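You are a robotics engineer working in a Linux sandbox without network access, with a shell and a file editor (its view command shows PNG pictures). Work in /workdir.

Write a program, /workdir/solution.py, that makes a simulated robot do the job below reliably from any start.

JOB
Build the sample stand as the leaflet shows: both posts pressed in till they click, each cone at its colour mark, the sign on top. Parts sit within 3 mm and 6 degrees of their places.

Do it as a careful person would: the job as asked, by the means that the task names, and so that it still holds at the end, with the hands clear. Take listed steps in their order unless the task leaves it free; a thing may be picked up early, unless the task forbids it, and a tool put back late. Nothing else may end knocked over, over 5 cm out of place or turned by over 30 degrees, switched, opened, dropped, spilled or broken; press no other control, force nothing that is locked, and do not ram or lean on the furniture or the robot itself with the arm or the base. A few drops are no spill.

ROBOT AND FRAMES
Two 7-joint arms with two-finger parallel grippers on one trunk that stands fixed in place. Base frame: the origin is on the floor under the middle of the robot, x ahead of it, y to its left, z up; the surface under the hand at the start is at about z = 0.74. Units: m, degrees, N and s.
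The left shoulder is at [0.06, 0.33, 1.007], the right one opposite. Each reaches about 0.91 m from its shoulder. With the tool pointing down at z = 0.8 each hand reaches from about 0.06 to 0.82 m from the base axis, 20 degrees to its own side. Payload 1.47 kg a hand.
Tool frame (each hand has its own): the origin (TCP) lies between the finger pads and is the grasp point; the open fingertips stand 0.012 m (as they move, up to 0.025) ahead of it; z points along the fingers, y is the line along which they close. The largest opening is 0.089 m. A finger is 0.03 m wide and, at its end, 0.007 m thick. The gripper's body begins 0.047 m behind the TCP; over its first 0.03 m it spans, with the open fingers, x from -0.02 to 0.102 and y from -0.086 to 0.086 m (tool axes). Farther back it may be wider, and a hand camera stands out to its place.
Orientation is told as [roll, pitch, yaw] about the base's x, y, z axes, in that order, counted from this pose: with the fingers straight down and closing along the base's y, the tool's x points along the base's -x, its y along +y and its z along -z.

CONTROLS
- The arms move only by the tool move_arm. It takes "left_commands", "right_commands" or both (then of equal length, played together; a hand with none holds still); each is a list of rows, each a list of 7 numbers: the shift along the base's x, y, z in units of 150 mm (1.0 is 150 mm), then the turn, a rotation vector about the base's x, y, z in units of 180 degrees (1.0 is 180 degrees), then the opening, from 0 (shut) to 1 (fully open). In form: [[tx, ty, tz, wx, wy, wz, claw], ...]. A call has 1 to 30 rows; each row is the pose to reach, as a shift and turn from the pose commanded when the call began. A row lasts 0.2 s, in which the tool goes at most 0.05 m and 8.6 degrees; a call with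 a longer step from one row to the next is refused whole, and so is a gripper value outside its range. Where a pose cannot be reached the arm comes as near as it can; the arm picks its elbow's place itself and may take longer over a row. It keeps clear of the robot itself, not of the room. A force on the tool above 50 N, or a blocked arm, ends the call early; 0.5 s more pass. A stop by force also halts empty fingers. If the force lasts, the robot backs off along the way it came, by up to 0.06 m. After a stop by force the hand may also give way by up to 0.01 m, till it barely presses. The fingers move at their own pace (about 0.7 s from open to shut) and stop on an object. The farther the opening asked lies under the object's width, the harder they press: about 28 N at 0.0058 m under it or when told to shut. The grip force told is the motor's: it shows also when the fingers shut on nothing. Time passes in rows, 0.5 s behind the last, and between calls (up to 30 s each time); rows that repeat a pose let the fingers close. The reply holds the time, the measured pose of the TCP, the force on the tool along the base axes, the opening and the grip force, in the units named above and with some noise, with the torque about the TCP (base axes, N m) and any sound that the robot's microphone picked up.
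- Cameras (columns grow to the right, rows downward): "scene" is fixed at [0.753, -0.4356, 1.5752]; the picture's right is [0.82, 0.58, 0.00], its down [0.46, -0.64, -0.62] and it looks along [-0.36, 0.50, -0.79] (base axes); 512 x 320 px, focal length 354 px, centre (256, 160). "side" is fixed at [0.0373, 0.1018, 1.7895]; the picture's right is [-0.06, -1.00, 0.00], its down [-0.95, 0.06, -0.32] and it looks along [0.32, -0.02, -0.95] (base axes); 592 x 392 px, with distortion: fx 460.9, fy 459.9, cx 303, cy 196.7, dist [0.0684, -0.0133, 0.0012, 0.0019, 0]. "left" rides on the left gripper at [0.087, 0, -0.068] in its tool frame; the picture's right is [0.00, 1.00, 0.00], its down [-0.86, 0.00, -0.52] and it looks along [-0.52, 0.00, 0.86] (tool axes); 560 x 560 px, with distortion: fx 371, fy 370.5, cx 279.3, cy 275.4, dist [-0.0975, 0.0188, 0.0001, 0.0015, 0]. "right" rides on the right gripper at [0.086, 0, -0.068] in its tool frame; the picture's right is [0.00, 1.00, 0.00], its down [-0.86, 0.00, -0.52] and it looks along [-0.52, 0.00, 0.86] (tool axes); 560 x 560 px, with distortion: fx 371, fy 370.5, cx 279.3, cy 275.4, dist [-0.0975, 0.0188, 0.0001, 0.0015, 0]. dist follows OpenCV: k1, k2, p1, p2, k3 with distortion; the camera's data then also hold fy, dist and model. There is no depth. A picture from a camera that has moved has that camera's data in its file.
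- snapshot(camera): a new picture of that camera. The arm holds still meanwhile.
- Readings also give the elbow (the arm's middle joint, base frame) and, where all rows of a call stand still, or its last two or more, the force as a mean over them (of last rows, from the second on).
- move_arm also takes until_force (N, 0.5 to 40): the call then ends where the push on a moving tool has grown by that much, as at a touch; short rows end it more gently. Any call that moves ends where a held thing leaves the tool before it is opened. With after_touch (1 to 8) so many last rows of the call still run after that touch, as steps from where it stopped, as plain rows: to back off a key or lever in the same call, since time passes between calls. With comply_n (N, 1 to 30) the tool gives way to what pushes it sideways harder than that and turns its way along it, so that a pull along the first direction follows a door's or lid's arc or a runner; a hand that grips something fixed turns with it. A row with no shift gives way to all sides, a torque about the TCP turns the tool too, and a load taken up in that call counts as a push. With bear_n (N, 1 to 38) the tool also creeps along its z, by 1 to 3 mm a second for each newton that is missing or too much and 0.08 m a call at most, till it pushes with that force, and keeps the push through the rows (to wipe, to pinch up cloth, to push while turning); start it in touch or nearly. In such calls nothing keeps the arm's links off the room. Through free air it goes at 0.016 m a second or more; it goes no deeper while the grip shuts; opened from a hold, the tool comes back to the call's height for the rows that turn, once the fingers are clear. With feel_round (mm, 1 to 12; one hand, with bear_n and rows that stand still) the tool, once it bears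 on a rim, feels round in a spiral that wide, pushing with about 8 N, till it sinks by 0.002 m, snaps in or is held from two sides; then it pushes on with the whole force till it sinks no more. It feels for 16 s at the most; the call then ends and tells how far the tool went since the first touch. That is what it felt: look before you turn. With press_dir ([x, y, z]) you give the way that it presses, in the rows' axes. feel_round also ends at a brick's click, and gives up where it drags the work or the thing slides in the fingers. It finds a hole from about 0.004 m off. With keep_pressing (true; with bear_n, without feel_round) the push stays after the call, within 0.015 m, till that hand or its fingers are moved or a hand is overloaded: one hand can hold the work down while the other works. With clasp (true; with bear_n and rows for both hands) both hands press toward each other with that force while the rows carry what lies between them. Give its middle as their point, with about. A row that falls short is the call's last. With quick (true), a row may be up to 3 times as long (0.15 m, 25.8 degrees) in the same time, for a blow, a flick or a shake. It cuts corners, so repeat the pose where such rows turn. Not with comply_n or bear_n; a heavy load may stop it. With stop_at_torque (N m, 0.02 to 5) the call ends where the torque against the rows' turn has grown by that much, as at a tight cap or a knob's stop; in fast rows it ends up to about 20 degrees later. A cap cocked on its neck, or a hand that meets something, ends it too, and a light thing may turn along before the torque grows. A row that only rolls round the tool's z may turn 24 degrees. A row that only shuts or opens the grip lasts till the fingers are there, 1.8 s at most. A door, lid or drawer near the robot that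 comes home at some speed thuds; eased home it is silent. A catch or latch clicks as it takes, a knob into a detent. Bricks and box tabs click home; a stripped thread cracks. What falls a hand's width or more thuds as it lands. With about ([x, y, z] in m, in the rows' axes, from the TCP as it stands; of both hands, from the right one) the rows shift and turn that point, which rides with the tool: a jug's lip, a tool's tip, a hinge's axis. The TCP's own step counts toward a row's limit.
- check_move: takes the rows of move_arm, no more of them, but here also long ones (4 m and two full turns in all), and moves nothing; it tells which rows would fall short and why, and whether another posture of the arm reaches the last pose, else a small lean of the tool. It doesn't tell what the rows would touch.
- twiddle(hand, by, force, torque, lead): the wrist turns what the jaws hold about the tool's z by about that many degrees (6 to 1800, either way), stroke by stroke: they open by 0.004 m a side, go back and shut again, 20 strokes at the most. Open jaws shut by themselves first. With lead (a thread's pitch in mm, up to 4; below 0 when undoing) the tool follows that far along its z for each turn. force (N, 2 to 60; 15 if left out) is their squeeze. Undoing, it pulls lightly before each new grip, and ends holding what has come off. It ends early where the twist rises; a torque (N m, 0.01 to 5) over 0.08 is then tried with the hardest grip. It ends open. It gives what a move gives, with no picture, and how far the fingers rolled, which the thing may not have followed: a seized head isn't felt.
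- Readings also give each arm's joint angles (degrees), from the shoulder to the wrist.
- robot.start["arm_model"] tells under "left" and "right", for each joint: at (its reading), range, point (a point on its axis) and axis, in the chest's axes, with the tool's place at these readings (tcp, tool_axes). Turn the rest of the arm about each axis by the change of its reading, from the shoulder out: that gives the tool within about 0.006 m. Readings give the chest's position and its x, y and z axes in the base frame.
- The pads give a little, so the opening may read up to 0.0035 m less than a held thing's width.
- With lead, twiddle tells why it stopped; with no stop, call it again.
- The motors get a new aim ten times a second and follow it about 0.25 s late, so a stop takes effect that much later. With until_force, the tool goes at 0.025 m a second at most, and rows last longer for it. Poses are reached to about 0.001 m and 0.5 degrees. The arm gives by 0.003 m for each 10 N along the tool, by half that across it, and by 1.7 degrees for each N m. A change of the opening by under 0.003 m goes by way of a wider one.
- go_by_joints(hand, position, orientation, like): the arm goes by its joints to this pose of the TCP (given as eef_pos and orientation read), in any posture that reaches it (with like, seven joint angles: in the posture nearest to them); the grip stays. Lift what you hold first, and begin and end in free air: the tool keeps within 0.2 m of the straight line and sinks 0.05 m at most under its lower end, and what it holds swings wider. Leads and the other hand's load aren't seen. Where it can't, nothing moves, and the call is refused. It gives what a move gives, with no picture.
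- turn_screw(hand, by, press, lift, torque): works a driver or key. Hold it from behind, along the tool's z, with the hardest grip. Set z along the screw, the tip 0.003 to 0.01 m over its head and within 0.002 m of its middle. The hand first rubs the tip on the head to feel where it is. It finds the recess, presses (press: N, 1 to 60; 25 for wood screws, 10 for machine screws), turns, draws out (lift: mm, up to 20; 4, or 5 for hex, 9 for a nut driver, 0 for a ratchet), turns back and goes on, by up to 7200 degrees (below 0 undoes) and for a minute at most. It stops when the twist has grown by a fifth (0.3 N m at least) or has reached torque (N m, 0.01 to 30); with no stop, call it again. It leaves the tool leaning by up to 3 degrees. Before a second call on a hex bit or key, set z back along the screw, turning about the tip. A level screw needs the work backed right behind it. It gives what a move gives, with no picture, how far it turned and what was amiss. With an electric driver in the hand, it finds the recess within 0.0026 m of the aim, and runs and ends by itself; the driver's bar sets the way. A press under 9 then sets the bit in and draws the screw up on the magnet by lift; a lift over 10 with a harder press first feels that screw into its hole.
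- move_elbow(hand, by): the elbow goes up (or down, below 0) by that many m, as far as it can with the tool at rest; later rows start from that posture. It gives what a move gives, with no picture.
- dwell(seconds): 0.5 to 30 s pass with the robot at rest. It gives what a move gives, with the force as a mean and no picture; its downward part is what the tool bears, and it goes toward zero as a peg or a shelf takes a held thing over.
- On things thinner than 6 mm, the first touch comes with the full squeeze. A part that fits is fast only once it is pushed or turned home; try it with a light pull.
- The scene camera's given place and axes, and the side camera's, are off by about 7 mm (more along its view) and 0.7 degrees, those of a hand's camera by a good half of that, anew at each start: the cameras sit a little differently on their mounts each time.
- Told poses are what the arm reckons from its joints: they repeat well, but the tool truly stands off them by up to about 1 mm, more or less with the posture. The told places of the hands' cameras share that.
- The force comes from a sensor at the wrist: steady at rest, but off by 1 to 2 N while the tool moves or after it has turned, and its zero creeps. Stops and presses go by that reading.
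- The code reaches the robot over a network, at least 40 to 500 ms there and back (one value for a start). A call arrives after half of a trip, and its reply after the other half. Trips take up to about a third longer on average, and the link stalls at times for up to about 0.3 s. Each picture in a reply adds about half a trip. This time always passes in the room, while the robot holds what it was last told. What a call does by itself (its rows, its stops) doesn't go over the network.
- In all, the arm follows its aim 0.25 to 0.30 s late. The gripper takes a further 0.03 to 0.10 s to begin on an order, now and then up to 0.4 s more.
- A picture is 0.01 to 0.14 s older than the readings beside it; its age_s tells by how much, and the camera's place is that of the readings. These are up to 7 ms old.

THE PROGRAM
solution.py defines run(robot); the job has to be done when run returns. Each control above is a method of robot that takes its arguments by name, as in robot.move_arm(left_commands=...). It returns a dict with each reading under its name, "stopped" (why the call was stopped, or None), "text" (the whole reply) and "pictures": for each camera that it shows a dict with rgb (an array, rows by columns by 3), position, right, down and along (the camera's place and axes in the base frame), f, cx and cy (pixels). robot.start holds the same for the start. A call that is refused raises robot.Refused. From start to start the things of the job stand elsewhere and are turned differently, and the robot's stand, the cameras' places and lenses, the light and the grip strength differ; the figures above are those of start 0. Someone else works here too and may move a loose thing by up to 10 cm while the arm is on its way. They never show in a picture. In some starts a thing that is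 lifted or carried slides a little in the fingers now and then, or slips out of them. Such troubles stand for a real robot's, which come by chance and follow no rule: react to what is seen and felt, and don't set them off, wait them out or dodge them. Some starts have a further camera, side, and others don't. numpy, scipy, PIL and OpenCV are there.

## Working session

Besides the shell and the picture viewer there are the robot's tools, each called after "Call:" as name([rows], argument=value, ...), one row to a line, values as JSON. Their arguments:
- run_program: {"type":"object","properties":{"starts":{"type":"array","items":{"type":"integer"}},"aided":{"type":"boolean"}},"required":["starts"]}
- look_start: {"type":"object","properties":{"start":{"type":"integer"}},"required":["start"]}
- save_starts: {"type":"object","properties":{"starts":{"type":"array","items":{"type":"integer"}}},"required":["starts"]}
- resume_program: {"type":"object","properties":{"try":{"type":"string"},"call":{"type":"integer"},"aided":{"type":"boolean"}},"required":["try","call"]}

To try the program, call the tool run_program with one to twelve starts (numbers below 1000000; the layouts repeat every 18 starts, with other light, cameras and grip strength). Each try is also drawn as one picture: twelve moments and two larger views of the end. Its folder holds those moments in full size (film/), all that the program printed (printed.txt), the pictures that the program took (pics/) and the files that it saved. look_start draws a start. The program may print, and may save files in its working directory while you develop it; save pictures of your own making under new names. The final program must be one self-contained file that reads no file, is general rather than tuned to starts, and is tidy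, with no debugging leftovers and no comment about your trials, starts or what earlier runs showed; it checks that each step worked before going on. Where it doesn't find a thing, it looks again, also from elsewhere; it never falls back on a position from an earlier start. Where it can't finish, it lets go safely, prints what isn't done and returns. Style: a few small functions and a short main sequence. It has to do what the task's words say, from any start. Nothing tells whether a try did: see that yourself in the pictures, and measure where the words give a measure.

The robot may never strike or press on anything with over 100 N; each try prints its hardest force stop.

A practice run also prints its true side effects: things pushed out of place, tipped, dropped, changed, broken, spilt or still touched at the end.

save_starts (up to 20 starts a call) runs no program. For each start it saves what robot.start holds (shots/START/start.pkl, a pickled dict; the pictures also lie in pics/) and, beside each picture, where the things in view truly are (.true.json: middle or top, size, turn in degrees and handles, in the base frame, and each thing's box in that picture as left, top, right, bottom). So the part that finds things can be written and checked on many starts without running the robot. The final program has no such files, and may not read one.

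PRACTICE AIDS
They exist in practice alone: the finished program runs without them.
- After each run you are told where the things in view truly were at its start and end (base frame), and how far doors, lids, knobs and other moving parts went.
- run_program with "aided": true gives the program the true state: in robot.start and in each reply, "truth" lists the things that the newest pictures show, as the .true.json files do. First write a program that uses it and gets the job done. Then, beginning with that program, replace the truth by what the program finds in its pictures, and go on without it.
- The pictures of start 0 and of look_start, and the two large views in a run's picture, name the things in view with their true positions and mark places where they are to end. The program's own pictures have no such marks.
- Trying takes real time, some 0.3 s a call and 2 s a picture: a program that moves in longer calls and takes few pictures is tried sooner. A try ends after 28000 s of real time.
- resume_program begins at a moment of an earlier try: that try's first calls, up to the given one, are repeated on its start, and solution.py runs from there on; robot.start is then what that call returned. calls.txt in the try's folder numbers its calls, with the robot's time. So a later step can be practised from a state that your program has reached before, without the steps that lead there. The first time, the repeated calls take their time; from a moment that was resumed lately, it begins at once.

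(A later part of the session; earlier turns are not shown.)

```bash
cd /workdir && cat src/c_arm.py src/d_cell.py
```

```text
# ---------------------------------------------------------------- moving

class Arm:
    """One arm with its gripper and its camera."""

    def __init__(self, robot, side):
        self.robot, self.side = robot, side
        self.outward = 1 if side == "left" else -1
        self.shoulder = np.array([0.06, 0.33 * self.outward, 1.007])
        self.home = pose((0.32, 0.47 * self.outward, 1.08), (0, 0, 75 * self.outward)) @ DOWN
        self.mount, self.claw = np.eye(4), 1.0
        self.part = self.grip = None  # what the fingers hold, and how
        self.mark_tints, self.sounds = [], ""
        self.read(robot.start)

    def read(self, reply):
        turn = Rotation.from_euler("xyz", reply[f"{self.side}_orientation"], degrees=True).as_rotvec(degrees=True)
        self.tool = pose(reply[f"{self.side}_eef_pos"], turn) @ DOWN
        self.opening = reply[f"{self.side}_opening"]
        self.sounds += "".join(line for line in reply.get("text", "").splitlines() if "heard" in line)
        return reply

    def is_home(self):
        return apart(self.tool, self.home) < 0.02

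    def look(self):
        data = self.robot.snapshot(camera=self.side)["pictures"][self.side]
        return Picture(data, self.tool, self.opening, self.mount)

    def bodies(self, tool):
        """The hand and what it holds, with the tool at this pose."""
        held = [Body(self.part.shape, tool @ self.grip.held)] if self.part else []
        return [hand(tool, self.opening)] + held

    def angles(self, tool):
        """The tool's lean, the bearing of the wrist from the shoulder, and the wrist's roll from that bearing."""
        lean = lean_of(-tool[:3, 2])
        upright = pose(turn=-lean) @ tool @ DOWN
        wrist = backed(tool, 0.247)[:3, 3] - self.shoulder
        bearing = np.degrees(np.arctan2(wrist[1], wrist[0]))
        return lean, bearing, (np.degrees(np.arctan2(upright[1, 0], upright[0, 0])) - bearing) % 360

    def stretch(self, tool):
        """The distance from the shoulder to the middle of the wrist, as a share of the arm's length."""
        wrist = backed(tool, 0.247)[:3, 3] - self.shoulder
        return norm(wrist - 0.076 * unit(wrist - tool[:3, 2] * (wrist @ tool[:3, 2]))) / 0.625

    def way(self, waypoints, step=0.035, turn=7.5):
        """Poses on straight lines from the tool through the waypoints, with the wrist rolling the way that it can."""
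        tools = []
        for start, end in zip([self.tool, *waypoints], waypoints):
            first, last = (np.r_[tool[:3, 3], lean, bearing + roll]
                           for tool in (start, end) for lean, bearing, roll in [self.angles(tool)])
            change = last - first
            count = int(max(norm(change[:3]) / step, (norm(change[3:6]) + abs(change[6])) / turn)) + 1
            tools += [pose(at[:3], at[3:6]) @ yawed(at[6]) @ DOWN for at in np.linspace(first, last, count + 1)[1:]]
        return tools

    def commands(self, tools):
        rows, turn = [], np.zeros(3)
        for tool in tools:
            shortest = turn_of(tool @ inv(self.tool))
            turn = min(shortest, shortest - 360 * unit(shortest), key=lambda onward: norm(onward - turn))
            rows.append([*(tool - self.tool)[:3, 3] / 0.15, *turn / 180, self.claw])
        return {f"{self.side}_commands": np.array(rows).tolist()}

    def reaches(self, waypoints):
        try:
            return "fall short" not in self.robot.check_move(**self.commands(self.way(waypoints, 0.3, 45)))["text"]
        except self.robot.Refused:
            return False

    def play(self, tools, **options):
        """One call through these poses; tells whether it was stopped."""
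        try:
            reply = self.read(self.robot.move_arm(**self.commands(tools), **options))
        except self.robot.Refused as refusal:
            raise Trouble(f"a move was refused ({refusal})")
        if self.part:
            self.part.pose = self.tool @ self.grip.held
            if self.opening < 0.5 * self.grip.width:
                self.part.lose()
                self.part = None
                raise Trouble("it slipped out of the fingers")
        return bool(reply["stopped"])

    def move(self, *waypoints):
        """Goes through free air."""
        tools = self.way(waypoints) + [waypoints[-1]] * 2
        for some in np.array_split(tools, len(tools) // 22 + 1):
            if self.play(some) or apart(self.tool, some[-1]) > 0.01:
                raise Trouble("the arm did not get where it was sent")

    def feel_to(self, goal, force, step=0.002, **options):
        """Goes slowly to the goal, or till it touches something; tells whether it did touch."""
        tools = self.way([goal], step)
        return any(self.play(some, until_force=force, **options) for some in np.array_split(tools, len(tools) // 30 + 1))

    def open(self, opening=FULL_OPENING):
        self.part, self.claw = None, min(1, opening / FULL_OPENING)
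        if abs(self.opening - opening) > 0.002:
            self.play([self.tool])

    def grasp(self, part, width):
        self.claw = 0
        self.play([self.tool])
        if not -max(0.008, 0.15 * width) < self.opening - width < 0.005 or self.opening < 0.5 * width:
            raise Trouble("the fingers did not close on it")
        self.part, self.grip = part, Grip(inv(self.tool) @ part.pose, self.opening)

    def unwind(self):
        """Goes home by the joints, into a posture from which the whole table can be worked."""
        self.open()
        for height in (0, 0.04, -0.04):
            try:
                self.read(self.robot.go_by_joints(
                    hand=self.side, position=[0.38, 0.40 * self.outward, 1.08 + height],
                    orientation=[0, 0, 45 * self.outward], like=[-10, -25, 0, 120, 0, 85, -145]))
                return
            except self.robot.Refused:
                continue


def travel(arm, goal, obstacles):
    """Rises, crosses over at the lowest level that clears everything well, and comes down to the goal."""
    ways = []
    for level in np.arange(min(arm.tool[2, 3], goal[2, 3]), 1.16, 0.015):
        corners = [raised(tool, max(0, level - tool[2, 3])) for tool in (arm.tool, goal)]
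        crossing = arm.way(corners, 0.015)[len(arm.way(corners[:1], 0.015)) - 1:]
        ways.append((min(min(lowest(body) - BOARD - 0.015, clearance(body, obstacles))
                         for tool in crossing for body in arm.bodies(tool)), corners))
        if ways[-1][0] > 0.015:
            break
    room, corners = max(ways, key=lambda way: way[0])
    if room < 0.003:
        raise Trouble("there is no free way")
    arm.move(*corners, goal)


# ---------------------------------------------------------------- the things on the table

Grip = namedtuple("Grip", "held width")  # the part's pose in the tool's axes, and its width between the pads
Kind = namedtuple("Kind", "shape least_share least_views rests turns grips entry aside", defaults=((), (), 0, 0))
# entry: how far over its seat a part engages; aside: how far off it is held for the camera to see the stand


def grip(width, point, lean=0, depth=0.0, spin=0, roll=0):
    """A grip across a part's y axis at this point of it, which lies so deep ahead of the TCP."""
    return Grip(inv(backed(pose(point, (roll, 0, 0)) @ pose(turn=(0, lean, 0)) @ DOWN @ yawed(spin), depth)), width)


def resting(height, yaws=(0,), turn=(0, 0, 0)):
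    return [yawed(yaw) @ pose((0, 0, height), turn) for yaw in yaws]


ROUND, ENDWISE, SIDEWAYS = range(0, 360, 15), (0, 180), (0, 20, -20)
BASES = Kind(BASE, 0.6, 0.6, [resting(0.01, range(0, 360, 8))])
LEAFLETS = Kind(LEAFLET, 0.6, 0.3, [resting(0.1305, range(-120, -59, 4))])
POSTS = Kind(POST, 0.42, 1.1, [resting(0.0855), resting(0.009, range(0, 360, 8), (0, 93, 0))], ROUND,
             [grip(0.013, (0, 0, 0.0495), lean) for lean in SIDEWAYS]
             + [grip(width, (0, 0, height), 93 + lean, depth + abs(lean) / 4000, spin) for lean in SIDEWAYS for spin in ENDWISE
                for width, height, depth in ((0.013, -0.003, 0.019), (0.022, -0.045, 0.017))], 0.014)
PLATES = Kind(PLATE, 0.65, 1.1, [resting(0.014, range(0, 180, 6))], ENDWISE,
              [grip(0.058, (along, 0, 0), lean, depth) for along in (0.012, 0.05, -0.05) for lean in SIDEWAYS
               for depth in (0.010, 0.019)], 0.104, 0.135)
CONES = Kind(CONE, 0.5, 1.1, [resting(0.05), resting(0.0217, range(0, 360, 12), (0, 83.6, 0))], ROUND,
             [grip(0.054, (0, 0, 0.045), lean) for lean in SIDEWAYS]
             + [grip(width, (0, 0, height), 84 + lean, 0.0135 + abs(lean) / 4000, spin) for lean in (*SIDEWAYS, 35) for spin in ENDWISE
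                for width, height in ((0.044, -0.012), (0.039, -0.035))], 0.053)
SIGNS = Kind(SIGN, 0.5, 1.1, [resting(0.028, range(0, 180, 6)), resting(0.009, range(0, 360, 6), (96, 0, 0))], ENDWISE,
             [grip(0.0043, (0, 0, 0.017 + abs(lean) / 8000), lean) for lean in SIDEWAYS]
             + [grip(0.012, (0.111, 0, -0.02), 0, 0.019, spin, roll) for spin in ENDWISE for roll in (90, -90)], 0.014, 0.08)


class Thing:
    def __init__(self, name, kind, seat=None, mark=None):
        self.name, self.kind, self.shape, self.mark = name, kind, kind.shape, mark
        self.seat = None if seat is None else pose(seat)  # in the base's axes
        self.pose, self.seated, self.clicked = None, False, False
        self.lost_at, self.blocked = None, []  # where it was last, and tool poses at which it could not be taken

    def lose(self):
        if self.pose is not None:
            self.lost_at, self.pose = self.pose[:3, 3], None


class Cell:
    """The robot's arms, and what is known of the things around them."""

    def __init__(self, robot):
        self.arms = [Arm(robot, "left"), Arm(robot, "right")]
        self.base, self.leaflet = Thing("base", BASES), Thing("leaflet", LEAFLETS)
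        self.posts = [Thing(f"post {i + 1}", POSTS, (x, 0, POST_LEVEL)) for i, x in enumerate(POST_PLACES)]
        self.plate, self.sign = Thing("hole plate", PLATES, (0, 0, PLATE_LEVEL)), Thing("sign", SIGNS, (0, 0, SIGN_LEVEL))
        self.cones = [Thing(f"cone {i + 1}", CONES, (x, 0, CONE_LEVEL), i) for i, x in enumerate(CONE_PLACES)]
        self.parts = [*self.posts, self.plate, *self.cones, self.sign]

    def known(self, *without):
        return [thing for thing in [self.base, self.leaflet, *self.parts] if thing.pose is not None and thing not in without]

    def stand(self):
        """The shape of the base with what is built on it so far, and the things that this shape stands for."""
        if self.plate.seated:
            return BASE_WITH_PLATE, [self.base, *self.posts, self.plate]
        return (BASE_WITH_POSTS, [self.base, *self.posts]) if all(post.seated for post in self.posts) else (BASE, [self.base])

    def other(self, arm):
        return self.arms[arm is self.arms[0]]

    def around(self, arm, *without):
        """What this arm must keep clear of."""
        other = self.other(arm)
        return self.known(arm.part, *without) + ([] if other.is_home() else [hand(other.tool, other.opening)])

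    def seat(self, part):
        return self.base.pose @ part.seat

    def put(self, thing, frame):
        """Notes where a thing is; what sits in the base goes with the base."""
        thing.pose = frame
        for part in self.parts:
            if part.seated:
                part.pose = self.seat(part)

    def arms_for(self, place):
        """The arms, the nearer first; one that is out already counts as a little nearer."""
        return sorted(self.arms, key=lambda arm: norm(arm.shoulder - place) + 0.12 * arm.is_home())

    def park(self, arm):
        if not arm.is_home():
            travel(arm, arm.home, self.around(arm))


# ---------------------------------------------------------------- finding

VIEW_LEVEL = 1.05
SEARCH_SPOTS = [(0.48, 0.05), (0.48, 0.05), (0.35, 0.3), (0.55, 0.3), (0.58, -0.05), (0.55, -0.3), (0.4, -0.4), (0.33, -0.2), (0.3, 0)]


def view(cell, arm, spot, roll, slant=0.0, back=0.0):
    """A picture of a spot on the table from above; the hand stands slant, or as much as it must, toward the shoulder."""
    inward = unit((arm.shoulder - spot) * (1, 1, 0))
    yaw = np.degrees(np.arctan2(-inward[1], -inward[0])) + arm.outward * roll
    for pull in np.arange(slant, 0.8, 0.02):
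        place = np.r_[(spot + pull * inward)[:2], VIEW_LEVEL]
        tool = pose(place, lean_of(unit(min(pull, 0.13) * inward + (0, 0, 0.29)))) @ yawed(yaw) @ DOWN @ pose((back, 0, 0))
        if arm.stretch(tool) < 0.95 and tool[0, 3] < 0.6:
            break
    cell.park(cell.other(arm))
    travel(arm, tool, cell.around(arm))
    arm.open()
    return arm.look()


def mark_of(arm, pictures, frame, screens):
    """The number of the base's mark whose colour a cone at this frame has."""
    wall = abs(CONE.cloud[:, 2]) < 0.04
    outward = unit(unit(CONE.cloud[wall] * (1, 1, 0)) - (0, 0, 0.11))
    hue = tint(pictures, apply(frame, CONE.cloud[wall]), outward @ frame[:3, :3].T, screens)
    return None if hue is None else np.argmin(abs(np.array(arm.mark_tints) - hue))


def has_room(cell, thing, frame, others):
    """Whether a thing can be at this frame: not in the table, in another thing, or more than a little under the leaflet."""
    body = Body(thing.shape, frame)
    seats = [Body(part.shape, cell.seat(part)) for part in cell.parts if part.kind is thing.kind]
    if thing is cell.base or clearance(body, seats) < 0:
        others = [other for other in others if other.kind is thing.kind]
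    return lowest(body) > TABLE - 0.012 and all(clearance(body, [other]) > (-0.02 if other is cell.leaflet else -0.005)
                                                for other in others)


def accept(cell, arm, thing, pictures, sightings, others, least_share, least_views):
    """Takes the clearest sighting that can be this thing; tells whether there was one."""
    for sighting in sorted(sightings, key=lambda sighting: -sighting.share):
        if sighting.share < least_share or sighting.views < least_views or not has_room(cell, thing, sighting.pose, others):
            continue
        mark = None if thing.mark is None else mark_of(arm, pictures, sighting.pose, others)
        if mark == thing.mark or mark is None and thing.pose is not None and apart(thing.pose, sighting.pose) < 0.02:
            cell.put(thing, levelled(sighting.pose))
            return True
    return False


def confirm(cell, arm, thing, pictures):
    """Whether the pictures show the thing about where it was or, if it has been lost, in its seat."""
    if thing.pose is None and (thing.lost_at is None or thing.seat is None):
        return False
    others = cell.known(thing)
    sighting = track(pictures, thing.shape, cell.seat(thing) if thing.pose is None else thing.pose, others)
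    return accept(cell, arm, thing, pictures, [sighting], others, thing.kind.least_share, 0.3)


def discover(cell, arm, things, pictures, finders):
    """Searches the pictures for things whose place is not known, first as they stand, then as they lie."""
    missing = list(things)
    for finder, lying, kind in product(finders, (False, True), (BASES, LEAFLETS, PLATES, SIGNS, POSTS, CONES)):
        wanted = [thing for thing in missing if thing.kind is kind]
        if wanted and lying < len(kind.rests) and kind.least_views < len(pictures):
            sightings = finder(pictures, kind.shape, kind.rests[lying], cell.known(*missing))
            least_share = max(kind.least_share, 0.58 if lying or finder is find_fallen else 0)
            for thing in wanted:
                if accept(cell, arm, thing, pictures, sightings, cell.known(*missing), least_share, kind.least_views):
                    missing.remove(thing)


def locate(cell, thing):
    """Looks where a thing was and then all over the table, till it is found and a further look confirms it."""
    last = thing.lost_at if thing.pose is None else thing.pose[:3, 3]
    spots = ([] if last is None else [last] * 3) + [np.r_[spot, TABLE] for spot in SEARCH_SPOTS]
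    arm, pictures = cell.arms_for(spots[0])[0], []
    for _, roll in zip(range(16), cycle((50, 140, 200, 100))):
        if thing.pose is None and not spots:
            break
        spot = spots.pop(0) if thing.pose is None else thing.pose[:3, 3]
        if spot[1] * arm.outward < -0.25 and cell.base.pose is not None:
            arm, pictures = cell.other(arm), []
        pictures = [*(pictures[-2:] if arm.mark_tints else []), view(cell, arm, spot, roll, back=0.06)]
        in_view = [other for other in cell.known(thing, cell.leaflet) if not other.seated
                   and pictures[-1].shows(apply(other.pose, other.shape.cloud), cell.known(other)).mean() > 0.8]
        moved = [other for other in in_view if not confirm(cell, arm, other, pictures[-1:])]
        discover(cell, arm, moved, pictures[-2:], [find_standing])
        if not confirm(cell, arm, thing, pictures[-1:]):
            thing.lose()
            discover(cell, arm, [thing], pictures, [find_standing, find_fallen] if thing in cell.parts else [find_standing])
        elif not moved or len(pictures) > 1:
            return
    raise Trouble(f"the {thing.name} is nowhere to be seen")


def calibrate_camera(cell, arm):
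    """Learns how the arm's camera sits on the hand and how the base's marks look in it; returns the pictures."""
    for _ in range(3):
        pictures = [view(cell, arm, cell.base.pose[:3, 3] + (ahead, outward * arm.outward, 0), roll, slant)
                    for ahead, outward, roll, slant in
                    ((0, -0.11, 40, 0), (0, 0, 100, 0.15), (0, 0.1, 210, 0.13), (-0.08, 0.03, 130, 0), (0.02, 0.12, 35, 0))]
        sightings = [track([picture], BASE, cell.base.pose, spread=RESTING) for picture in pictures]
        clear = [pair for pair in zip(pictures, sightings) if pair[1].share > 0.65 and pair[1].views > 0.5]
        if len(clear) >= 4:
            arm.mount, base = calibrate(*zip(*clear))
            cell.put(cell.base, levelled(base))
            for picture in pictures:
                picture.camera = picture.told @ arm.mount
            patches = [apply(base, grid(0.002, 4) * (6, 1, 0) + mark.mean(0)) for mark in MARKS]
            arm.mark_tints = [tint(pictures, patch, (0, 0, 1)) for patch in patches]
            return pictures
        locate(cell, cell.base)
    raise Trouble("the base does not show clearly")


def survey(cell):
    """Calibrates both cameras and finds every part."""
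    for arm in cell.arms:
        arm.unwind()
    locate(cell, cell.base)
    for arm, likely in zip(cell.arms, ([*cell.posts, cell.plate], [*cell.cones, cell.sign])):
        pictures = calibrate_camera(cell, arm)
        if cell.leaflet.pose is None:
            discover(cell, arm, [cell.leaflet], pictures[::4], [find_standing])
        pictures = pictures[2:] + [view(cell, arm, cell.base.pose[:3, 3] + (0, 0.25 * arm.outward, 0), 90)]
        discover(cell, arm, likely, pictures, [find_standing])
    for part in cell.parts:
        if part.pose is None:
            locate(cell, part)
```

```bash
cd /workdir && cat src/e_task.py src/z_dev.py; cat mk.sh lg.sh ed.py res.py dv.py t17.py t22.py
```

```text
# ---------------------------------------------------------------- planning

TAKING_GAP, LEAVING_GAP = 0.009, 0.006  # between each pad and the part


def clear_opening(width, gap):
    return min(FULL_OPENING, width + 2 * gap)


def holds(cell, arm, part, frame, grip, gap, rise):
    """The tool poses, with their costs and the handiest first, at which a hand has the part at this frame."""
    floor, options = min(BOARD, lowest(Body(part.shape, frame))) + 0.0005, []
    for tool in (frame @ yawed(turn) @ inv(grip.held) for turn in part.kind.turns):
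        lean, _, roll = arm.angles(tool)
        stretch = max(arm.stretch(tool), arm.stretch(raised(tool, rise)))
        if norm(lean) > 50 or not 25 < roll < 335 or stretch > 1:
            continue
        hands = [hand(tool, grip.width), hand(tool, clear_opening(grip.width, gap))]
        room = min(clearance(body, cell.known(part)) for body in hands)
        if room > 0.002 and min(map(lowest, hands)) > floor:
            cost = norm(lean) / 15 + 20 * max(0, stretch - 0.9) + max(0, 0.02 - room) / 0.005
            options.append((cost + abs((arm.outward * roll) % 360 - 100) / 150, tool))
    return sorted(options, key=lambda option: option[0])


def seat_holds(cell, arm, part, grip):
    return [tool for _, tool in holds(cell, arm, part, cell.seat(part), grip, LEAVING_GAP, part.kind.entry + 0.04)]


def meetings(cell, giver, part, first):
    """Yields ways to pass a part on in the air: the giver's tool pose, and the other hand's grip and tool pose."""
    taker, giving, options = cell.other(giver), inv(first.held), []
    for second in part.kind.grips:
        for turn in part.kind.turns if seat_holds(cell, taker, part, second) else ():
            taking = yawed(turn) @ inv(second.held)
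            room = clearance(hand(giving, clear_opening(first.width, LEAVING_GAP)), [hand(taking, clear_opening(second.width, TAKING_GAP))])
            if room > 0.005 and giving[:3, 2] @ taking[:3, 2] < 0.7:
                options.append((abs(giving[:3, 0] @ taking[:3, 1]) + 2 * abs(taking[2, 0]) - 50 * room, second, taking))
    for _, second, taking in sorted(options, key=lambda option: option[0])[:8]:
        toward, down = unit(giving[:3, 2] - taking[:3, 2]), unit(giving[:3, 2] + taking[:3, 2])
        between = np.eye(4)
        between[:3] = np.transpose([np.cross(toward, -down), toward, -down, (giving + taking)[:3, 3] / 2])
        for height, x, y, swing in product(np.arange(0.9, 1.07, 0.04), (0.45, 0.35), (0, 0.12, -0.12), (0, 25, -25)):
            frame = pose((x, y, height), (0, 0, 90 + 90 * giver.outward + swing)) @ inv(between)
            tools = frame @ giving, frame @ taking
            bodies = [Body(part.shape, frame), *(hand(tool, FULL_OPENING) for tool in tools)]
            if (all(30 < arm.angles(tool)[2] < 330 and 0.42 < arm.stretch(tool) < 0.95 for arm, tool in zip((giver, taker), tools))
                    and all(lowest(body) > BOARD + 0.05 and clearance(body, cell.known(part)) > 0.025 for body in bodies)):
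                yield tools[0], second, tools[1]
                break


def plan_pick(cell, part):
    """The arm, grip and tool pose to take the part with: such that this hand can seat it, or else pass it on."""
    picks = sorted(((cost + 2 * rank + number / 10, arm, grip, tool) for rank, arm in enumerate(cell.arms_for(part.pose[:3, 3]))
                    for number, grip in enumerate(part.kind.grips)
                    for cost, tool in holds(cell, arm, part, part.pose, grip, TAKING_GAP, 0.06)[:7:3]
                    if all(apart(tool, tried) > 0.008 or norm(tool - tried) > 0.3 for tried in part.blocked)),
                   key=lambda pick: pick[0])
    for passing, (_, arm, grip, tool) in product((False, True), picks):
        onward = ([way[0] for way in meetings(cell, arm, part, grip)] if passing else seat_holds(cell, arm, part, grip))[:4:3]
        for goal in onward:
            cell.park(cell.other(arm))
            if arm.reaches([backed(tool, 0.06), tool, raised(tool, 0.06), raised(goal, 0.05), goal]):
                return arm, grip, tool
    raise Trouble("no grip takes it to its place")


# ---------------------------------------------------------------- handling

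def take(cell, arm, part, grip, tool):
    """Closes the fingers on the part, after looking at it from close by and once more from the place of the grip."""
    held, others = inv(tool) @ part.pose, cell.around(arm, part)
    travel(arm, backed(tool, 0.06), cell.around(arm))
    arm.open(clear_opening(grip.width, TAKING_GAP))
    try:
        for distance in (0.06, 0):
            sighting = track([arm.look()], part.shape, part.pose, others)
            if sighting.share < 0.85 * part.kind.least_share:
                raise Trouble("it is no longer where it was")
            spin = turn_of(inv(part.pose) @ sighting.pose)[2] if part.kind.turns is ROUND else 0
            part.pose = levelled(sighting.pose) @ yawed(-spin)
            tool = part.pose @ inv(held)
            if apart(arm.tool, backed(tool, distance)) > 0.0015:
                arm.feel_to(backed(tool, distance), 5)
            if distance:
                arm.feel_to(tool, 5, 0.004)
            if apart(arm.tool, tool) > 0.005:
                part.blocked.append(tool)
                raise Trouble("the fingers met something on their way")
        arm.grasp(part, grip.width)
    except Trouble:
        let_go(arm, clear_opening(grip.width, TAKING_GAP))
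        raise
    part.seated = part.clicked = False


def let_go(arm, opening):
    """Opens the fingers and draws the hand back."""
    arm.open(opening)
    arm.move(backed(arm.tool, 0.05))


def lift(cell, arm):
    """Lifts what the hand holds, after drawing it out from under the leaflet if it lies there."""
    if cell.leaflet.pose is not None and clearance(arm.part, [cell.leaflet]) < 0:
        away = unit((arm.part.pose - cell.leaflet.pose)[:3, 3] * (1, 1, 0))
        arm.feel_to(pose(0.035 * away + (0, 0, 0.008)) @ arm.tool, 8)
    arm.move(raised(arm.tool, 0.04))


def check_load(arm):
    """Measures how the part lies in the fingers now; returns the picture."""
    picture = arm.look()
    sighting = track_held(picture, arm.part.shape, arm.part.pose)
    if sighting.share < arm.part.kind.least_share:
        raise Trouble("it does not lie properly in the fingers")
    arm.part.pose, arm.grip = sighting.pose, Grip(inv(arm.tool) @ sighting.pose, arm.grip.width)
    return picture


def hand_over(cell, giver, part):
    """Passes the part to the other hand, in a grip that can seat it."""
    taker = cell.other(giver)
    for giving, grip, taking in meetings(cell, giver, part, giver.grip):
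        if giver.reaches([raised(giver.tool, 0.04), giving, backed(giving, 0.05)]):
            held = inv(taking) @ giving @ giver.grip.held
            travel(giver, giving, cell.around(giver))
            check_load(giver)
            taking = part.pose @ inv(held)
            if taker.reaches([backed(taking, 0.06), taking]):
                take(cell, taker, part, grip, taking)
                return let_go(giver, clear_opening(giver.opening, LEAVING_GAP))
    raise Trouble("it cannot be passed to the other hand")


def measure_stand(cell, picture):
    shape, members = cell.stand()
    sighting = track([picture], shape, cell.base.pose, cell.known(*members))
    if sighting.share > 0.5:
        cell.put(cell.base, levelled(sighting.pose))
    elif sighting.views > 0.1:
        raise Trouble("the base is no longer where it was")


def insert(arm, part, goal):
    """Lowers the part into its seat, feeling round where it catches; tells whether it got there."""
    arm.sounds = ""
    for spiral in (0,) if part.kind is CONES else (2, 4, 0):
        short = (arm.tool - goal)[2, 3]
        arm.feel_to(raised(arm.tool, -short - 0.005), 4)
        if (arm.tool - goal)[2, 3] < 0.004:
            break
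        if not spiral:
            return False
        arm.play([arm.tool] * 3, bear_n=8, feel_round=spiral, press_dir=[0, 0, -1])
    if part.kind is POSTS:
        for force in (8, 14):
            if "snap" not in arm.sounds:
                arm.feel_to(raised(arm.tool, -0.006), force, 0.001)
        part.clicked = "snap" in arm.sounds
    return True


def fit_in(cell, arm, part, tool):
    """Carries the held part to the stand, lines it up by what the camera shows and lowers it; tells whether it is in."""
    entry, front = part.kind.entry, cell.base.pose[:3, 1] * -np.sign(cell.base.pose[0, 1])
    turned = inv(cell.base.pose) @ tool @ arm.grip.held
    travel(arm, pose(part.kind.aside * front) @ raised(tool, entry + 0.02), cell.around(arm))
    measure_stand(cell, check_load(arm))
    seat = cell.base.pose @ turned
    if part.kind.aside:
        arm.move(raised(seat @ inv(arm.grip.held), entry + 0.02))
        check_load(arm)
    arm.move(raised(seat @ inv(arm.grip.held), entry + 0.005))
    if insert(arm, part, seat @ inv(arm.grip.held)):
        return True
    arm.move(raised(arm.tool, max(0.02, entry + 0.02 - (part.pose - seat)[2, 3])))
    return False


def set_aside(cell, arm, origin):
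    """Sets the held part down gently where it was taken from."""
    part = arm.part
    tools = [tool for _, tool in holds(cell, arm, part, origin, arm.grip, LEAVING_GAP, 0.04)]
    tool = tools[0] if tools else pose((origin - part.pose)[:3, 3] * (1, 1, 0)) @ arm.tool
    height = lowest(Body(part.shape, tool @ arm.grip.held)) - BOARD
    try:
        travel(arm, raised(tool, 0.05 - height), cell.around(arm))
    finally:
        if arm.part:
            arm.feel_to(raised(arm.tool, TABLE - 0.003 - lowest(part)), 3, 0.003)
        let_go(arm, clear_opening(arm.opening, LEAVING_GAP))


def move_part(cell, part):
    """Takes the part and brings it into its seat, by way of the other hand if need be."""
    origin, (arm, grip, tool) = part.pose, plan_pick(cell, part)
    take(cell, arm, part, grip, tool)
    lift(cell, arm)
    for _ in range(5):
        try:
            cell.park(cell.other(arm))
            check_load(arm)
            tool = next((tool for tool in seat_holds(cell, arm, part, arm.grip)[:6]
                         if arm.reaches([raised(tool, part.kind.entry + 0.04), tool])), None)
            if tool is None:
                hand_over(cell, arm, part)
            elif fit_in(cell, arm, part, tool):
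                return let_go(arm, clear_opening(arm.opening, LEAVING_GAP))
        except Trouble as trouble:
            print(f"{part.name}: {trouble}")
        arm = next((arm for arm in cell.arms if arm.part), None)
        if arm is None:
            return
    set_aside(cell, arm, origin)


def is_seated(cell, part):
    error = inv(cell.seat(part)) @ part.pose
    return (norm(error[:2, 3]) < 0.004 and abs(error[2, 3]) < 0.005 and norm(lean_of(error[:3, 2])) < 5
            and (part.kind.turns is ROUND or abs(error[0, 1]) < 0.05) and (part.clicked or part.kind is not POSTS))


def mount(cell, part, attempts=6):
    """Works on a part till a look at it shows it in its seat."""
    for attempt in range(attempts + 1):
        locate(cell, part)
        part.seated = is_seated(cell, part)
        if part.seated:
            return
        try:
            if 0 < attempt < attempts:
                locate(cell, cell.base)
            if attempt < attempts:
                move_part(cell, part)
        except Trouble as trouble:
            print(f"{part.name}: {trouble}")
    raise Trouble(f"the {part.name} could not be put in its place")


def run(robot):
    cell = Cell(robot)
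    try:
        survey(cell)
        lying_first = sorted(cell.cones, key=lambda cone: cone.pose[2, 2] > 0.9)
        for part in [*cell.posts, cell.plate, *lying_first, cell.sign]:
            mount(cell, part)
        print("The stand is built.")
    except Trouble as trouble:
        print(f"Stopped: {trouble}. Not in place:", ", ".join(part.name for part in cell.parts if not part.seated))
    try:
        for arm in cell.arms:
            cell.park(arm)
    except Trouble as trouble:
        print(f"The hands could not be parked: {trouble}.")


# ================================================================ development hooks
import pickle as _pk, time as _tm, traceback as _tb
_log = open("log.txt", "w"); _txt = open("text.txt", "w"); _rec = []; _st = {"pic": 0, "calls": 0, "clock": 0, "truth": {}}
def L(*a): print(f"[{_st['calls']} {_st['clock']:.0f}s cpu{_tm.process_time():.0f}]", *a, file=_log, flush=True)
def fm(T): return f"({T[0,3]:.4f},{T[1,3]:.4f},{T[2,3]:.4f}) tilt{norm(lean_of(T[:3,2])):.1f} yaw{np.degrees(np.arctan2(T[1,0],T[0,0])):.1f}"
class _Robot:
    def __init__(s, r): s.r = r; s.start = r.start; s.Refused = r.Refused
    def __getattr__(s, name):
        def call(**kw):
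            _st["calls"] += 1
            try: r = getattr(s.r, name)(**kw)
            except s.r.Refused as e: L(name, "REFUSED", e); raise
            _st["clock"] = r.get("clock", _st["clock"]); _txt.write(f"--- {_st['calls']} {name}\n" + "\n".join(l for l in r["text"].split("\n") if not l.startswith("chest")) + "\n"); _txt.flush()
            if name == "check_move":
                if "fall short" in r["text"]: L("check", r["text"][:260].replace("\n", " "))
            elif name != "snapshot":
                h = kw.get("hand") or ("left" if "left_commands" in kw else "right")
                ex = [l[:330 if "feel_round" in kw else 60] for l in r["text"].split("\n") if not l.startswith(("left", "right", "chest", "clock"))]
                L(" ", h[0], len(kw.get(h + "_commands", [])), {k: v for k, v in kw.items() if "commands" not in k and k not in ("like", "hand", "press_dir")} or "", r[h + "_eef_pos"], r[h + "_orientation"], "F", r[h + "_wrist_force"], "w", r[h + "_opening"], *ex)
            return r
        return call
_look = Arm.look
def _look2(s):
    r = s.robot.snapshot(camera=s.side); d = r["pictures"][s.side]; _st["pic"] += 1
    p = Picture(d, s.tool, s.opening, s.mount); p.n = _st["pic"]
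    _rec.append(dict(n=p.n, data={**{k: v for k, v in d.items() if k != "rgb"}, "png": cv2.imencode(".png", np.asarray(d["rgb"]))[1]}, tool=s.tool, opening=s.opening, mount=s.mount, side=s.side, truth=r.get("truth"),
                     known=[(t.name, t.pose, t.seated) for t in _st["cell"].known()], load=s.part and s.grip.held))
    L("  picture", p.n); return p
Arm.look = _look2
_names = {id(v): k for k, v in list(globals().items()) if isinstance(v, Shape)}
def _wrap(name, before=None, after=None):
    f = globals()[name]
    def g(*a, **k):
        if before: L(name, before(*a, **k))
        try: r = f(*a, **k)
        except Trouble as t: L(name, "TROUBLE", t); raise
        if after and after(r, *a, **k) != []: L(name, "->", after(r, *a, **k))
        return r
    globals()[name] = g
def _sg(s): return f"{fm(s.pose)} share {s.share:.2f} views {s.views:.1f}"
_wrap("track", after=lambda r, P, sh, *a, **k: f"{_names[id(sh)]} {_sg(r)}")
_wrap("track_held", after=lambda r, p, sh, f: f"{_names[id(sh)]} {_sg(r)} moved(tool) {((inv(p.fingers.pose) @ (r.pose - f))[:3, 3] * 1e3).round(1)} {(p.fingers.pose[:3, :3].T @ turn_of(r.pose @ inv(f))).round(1)}")
_wrap("calibrate", after=lambda r, *a: f"{(r[0][:3, 3] * 1e3).round(1)} {turn_of(r[0]).round(2)} {fm(r[1])}")
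_wrap("accept", after=lambda r, c, a, t, P, S, *x: S and f"{t.name} {r and fm(t.pose)} of " + " ".join(f"{s.share:.2f}/{s.views:.1f}" for s in sorted(S, key=lambda s: -s.share)[:5]))
_wrap("mount", before=lambda c, p, *a: "=========== " + p.name)
_wrap("plan_pick", after=lambda r, c, p: r and f"{r[0].side} grip {[g is r[1] for g in p.kind.grips].index(True)} {fm(r[2] @ DOWN)}")
_wrap("hand_over", before=lambda *a: "")
_wrap("insert", before=lambda a, p, g, *x: f"goal {fm(g @ DOWN)} off {((a.tool - g)[:3, 3] * 1e3).round(1)} {turn_of(a.tool @ inv(g)).round(2)}", after=lambda r, a, p, g, *x: f"{r} off {((a.tool - g)[:3, 3] * 1e3).round(1)} {turn_of(a.tool @ inv(g)).round(2)}")
_wrap("is_seated", after=lambda r, c, p: f"{r} {((inv(c.seat(p)) @ p.pose)[:3, 3] * 1e3).round(1)}")
_wrap("mark_of", after=lambda r, a, *x: f"{r}")
_wrap("tint", after=lambda r, *x: r and round(float(r), 2))
_wrap("measure_stand", after=lambda r, c, p: fm(c.base.pose))
for _n in ("take", "fit_in", "locate", "set_aside", "travel"): _wrap(_n)
_cell_init = Cell.__init__
def _ci(s, r): _cell_init(s, r); _st["cell"] = s
Cell.__init__ = _ci
_run = run
def run(robot):
    try: _run(_Robot(robot))
    except Exception: L(_tb.format_exc()); print(_tb.format_exc()[-900:])
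    finally:
        _pk.dump(_rec, open("rec.pkl", "wb")); print("calls", _st["calls"], "pictures", _st["pic"], "clock", _st["clock"], "cpu", round(_tm.process_time()))
#!/bin/bash
cd /workdir
if [ "$1" = final ]; then cat src/[a-y]_*.py > solution.py; else cat src/[a-y]_*.py src/z_dev.py $1 > solution.py; fi
python -m py_compile solution.py && wc -l solution.py
#!/bin/bash
# lg.sh RUN [from call] [to call] [all]: key lines of a run's log
awk -v a=${2:-0} -v b=${3:-99999} '{c=substr($1,2)+0; if (c>=a && c<=b) print}' /workdir/runs/$1*/log.txt | { if [ -z "$4" ]; then grep -v "^\[[^]]*\]   [lr] [0-9]* .*w 0\.[0-9]*$\|  picture\|accept -> .* (0\."; else cat; fi; } | grep -v "tint\|mark_of" | sed 's/ [0-9]*s cpu[0-9]*\]/]/; s/stopped in row/STOP/; s/ tilt0.0//; s/{.until_force.: \([0-9]*\)}/uf\1/' | cut -c1-${W:-175}
def sub(f,a,b,n=1):
    f='/workdir/src/'+[x for x in __import__('os').listdir('/workdir/src') if x.startswith(f)][0]
    s=open(f).read(); assert s.count(a)>=1,(f,a[:60]); assert n==0 or s.count(a)==1,('many',a[:60]); open(f,'w').write(s.replace(a,b))
def redef(f,name,new):
    import re
    f='/workdir/src/'+[x for x in __import__('os').listdir('/workdir/src') if x.startswith(f)][0]
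    s=open(f).read(); m=re.search(r'^def '+name+r'\(.*?(?=^\S|\Z)',s+'',re.S|re.M) if False else None
    lines=s.split('\n'); i=[k for k,l in enumerate(lines) if l.lstrip().startswith('def '+name+'(')]; assert len(i)==1,(name,i); i=i[0]
    ind=len(lines[i])-len(lines[i].lstrip()); j=i+1
    while j<len(lines) and (not lines[j].strip() or len(lines[j])-len(lines[j].lstrip())>ind): j+=1
    while not lines[j-1].strip(): j-=1
    lines[i:j]=new.strip('\n').split('\n') if new.strip() else []
    open(f,'w').write('\n'.join(lines))
"""res.py RUN CALL [extra code]: dev build that resumes with the knowledge the run had at its first picture after CALL"""
import re,subprocess
from dv import *
run,call=sys.argv[1],int(sys.argv[2]); log=open(glob.glob(f'runs/{run}*/log.txt')[0]).read()
pics=[(int(c),int(n)) for c,n in re.findall(r'^\[(\d+) .*picture (\d+)',log,re.M)]
n=next((n for c,n in pics if c>call),pics[-1][1]); R=pickle.load(open(glob.glob(f'runs/{run}*/rec.pkl')[0],'rb')); r=R[n-1]
tints=[float(x) for x in re.findall(r'calibrate ->.*\n.*tint -> (\S+)\n.*tint -> (\S+)\n.*tint -> (\S+)',log) for x in x]
if not tints: old=open(glob.glob(f'runs/{run}*/solution.py')[0]).read(); S=eval(re.search(r'^_S = (.*)$',old,re.M)[1]); tints=S['tints']; mounts=S['mounts']
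else: mounts={x['side']:x['mount'].round(7).tolist() for x in R if not np.allclose(x['mount'],np.eye(4))}
S=dict(known=[(a,T.round(7).tolist(),bool(s)) for a,T,s in r['known']],mounts=mounts,tints=tints)
open('extra.py','w').write(f'''
_S = {S!r}
def survey(cell):
    for k, arm in enumerate(cell.arms):
        arm.mount, arm.mark_tints = np.array(_S["mounts"][arm.side]), _S["tints"][3 * k:3 * k + 3]
        arm.claw = min(1, arm.opening / FULL_OPENING)
    for name, T, seated in _S["known"]:
        for t in [cell.base, cell.leaflet, *cell.parts]:
            if t.name == name: t.pose, t.seated, t.clicked = np.array(T), seated, seated
    _after(cell)
def _after(cell): pass
_mount = mount
def mount(cell, part):
    if not part.seated: _mount(cell, part)
'''+'\n'.join(sys.argv[3:])+'\n')
subprocess.run(['./mk.sh','extra.py']); print('picture',n,[(a,s) for a,T,s in r['known'] if s])
import glob,json,pickle,sys,time,os
exec(''.join(open(f).read() for f in sorted(glob.glob('/workdir/src/[a-y]_*.py'))))
R0=np.diag([-1.,1,-1])
def toolpose(r,h):
    T=np.eye(4); T[:3,:3]=Rotation.from_euler('xyz',r[h+'_orientation'],degrees=True).as_matrix()@R0; T[:3,3]=r[h+'_eef_pos']; return T
def loadp(path,mount=np.eye(4)):
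    r=pickle.load(open(path,'rb')); h,p=list(r['pictures'].items())[0]; q=r['readings']
    P=Picture(p,toolpose(q,h),q[h+'_opening'],mount); P.raw=p['rgb']; P.truth=r.get('truth'); return P
def loads(s,h,mount=np.eye(4)):
    r=pickle.load(open(f'/workdir/shots/{s}/start.pkl','rb')); p=r['pictures'][h]
    P=Picture(p,toolpose(r,h),r[h+'_opening'],mount); P.raw=p['rgb']; th={}
    for f in glob.glob(f'/workdir/shots/{s}/pics/*.true.json'):
        for t in json.load(open(f))['things']: th[(t['name'],tuple(t['centre']))]=t
    P.truth=list(th.values()); return P
def draw(P,items,k=1,flip=True,col=(0,255,255),label=''):
    im=cv2.resize(np.ascontiguousarray(P.raw[...,::-1]),None,fx=k,fy=k,interpolation=cv2.INTER_CUBIC)
    for sh,T in items:
        i,px,n=P.outline(sh,T,150*k); ok=P.shows(apply(T,sh.points[i]))
        for u,o in zip(px,ok):
            if abs(u).max()<2000: cv2.circle(im,tuple(int(v) for v in ((u+0.5)*k-0.5)*16),10*(1+(k>1)),col if o else (255,0,0),-1,cv2.LINE_AA,4)
    im=im[::-1,::-1].copy() if flip else im
    cv2.putText(im,label,(5,im.shape[0]-8),0,0.55,(255,255,0),1)
    return im
def sheet(ims,n=3,path='/workdir/v/a.png',s=1):
    ims=list(ims)
    while len(ims)%n: ims.append(ims[0]*0)
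    im=np.vstack([np.hstack(ims[i:i+n]) for i in range(0,len(ims),n)])
    cv2.imwrite(path,cv2.resize(im,None,fx=s,fy=s,interpolation=cv2.INTER_AREA))
def rec(run,mount=None):
    out={}
    for r in pickle.load(open(glob.glob(f'/workdir/runs/{run}*/rec.pkl')[0],'rb')):
        d=dict(r['data']); d['rgb']=cv2.imdecode(d['png'],1)
        P=Picture(d,r['tool'],r['opening'],r['mount'] if mount is None else mount); P.raw=d['rgb']; P.r=r; P.n=r['n']; out[r['n']]=P
    return out
def fm(T): return f"({T[0,3]:.4f},{T[1,3]:.4f},{T[2,3]:.4f}) tilt{norm(lean_of(T[:3,2])):.1f} yaw{np.degrees(np.arctan2(T[1,0],T[0,0])):.2f}"
def shape_of(name): return {'base':BASE,'leaf':LEAFLET,'post':POST,'hole':PLATE,'cone':CONE,'sign':SIGN}[name[:4]]
def show(P,extra=(),k=1):
    items=[(shape_of(n),T) for n,T,_ in P.r['known'] if T is not None]
    return draw(P,list(extra) or items,k,label=str(P.n))
from dv import *
R=rec(sys.argv[1]); sh=shape_of(sys.argv[2]); held=None; ims=[]
for n in map(int,sys.argv[3:]):
    P=R[n]; tool=P.r['tool']; held=P.r['load'] if held is None else held; t0=time.time()
    s=track_held(P,sh,tool@held); held=inv(tool)@s.pose
    print(n,f'{s.share:.2f}',(held[:3,3]*1e3).round(1),lean_of(-held[:3,2]).round(1),'w',P.r['opening'],f'{time.time()-t0:.1f}s'); ims.append(draw(P,[(sh,s.pose)],label=str(n)))
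sheet(ims[-3:],3,s=0.9)
from dv import *
ims=[]
for a in sys.argv[2:]:
    run,n=a.split(':'); P=rec(run)[int(n)]; sh=shape_of(sys.argv[1])
    ims.append(draw(P,[(sh,P.r['tool']@P.r['load'])] if P.r['load'] is not None else [(shape_of(a),T) for a,T,_ in P.r['known'] if a[:4]==sys.argv[1]],label=a))
sheet(ims,min(3,len(ims)),s=0.9)
```

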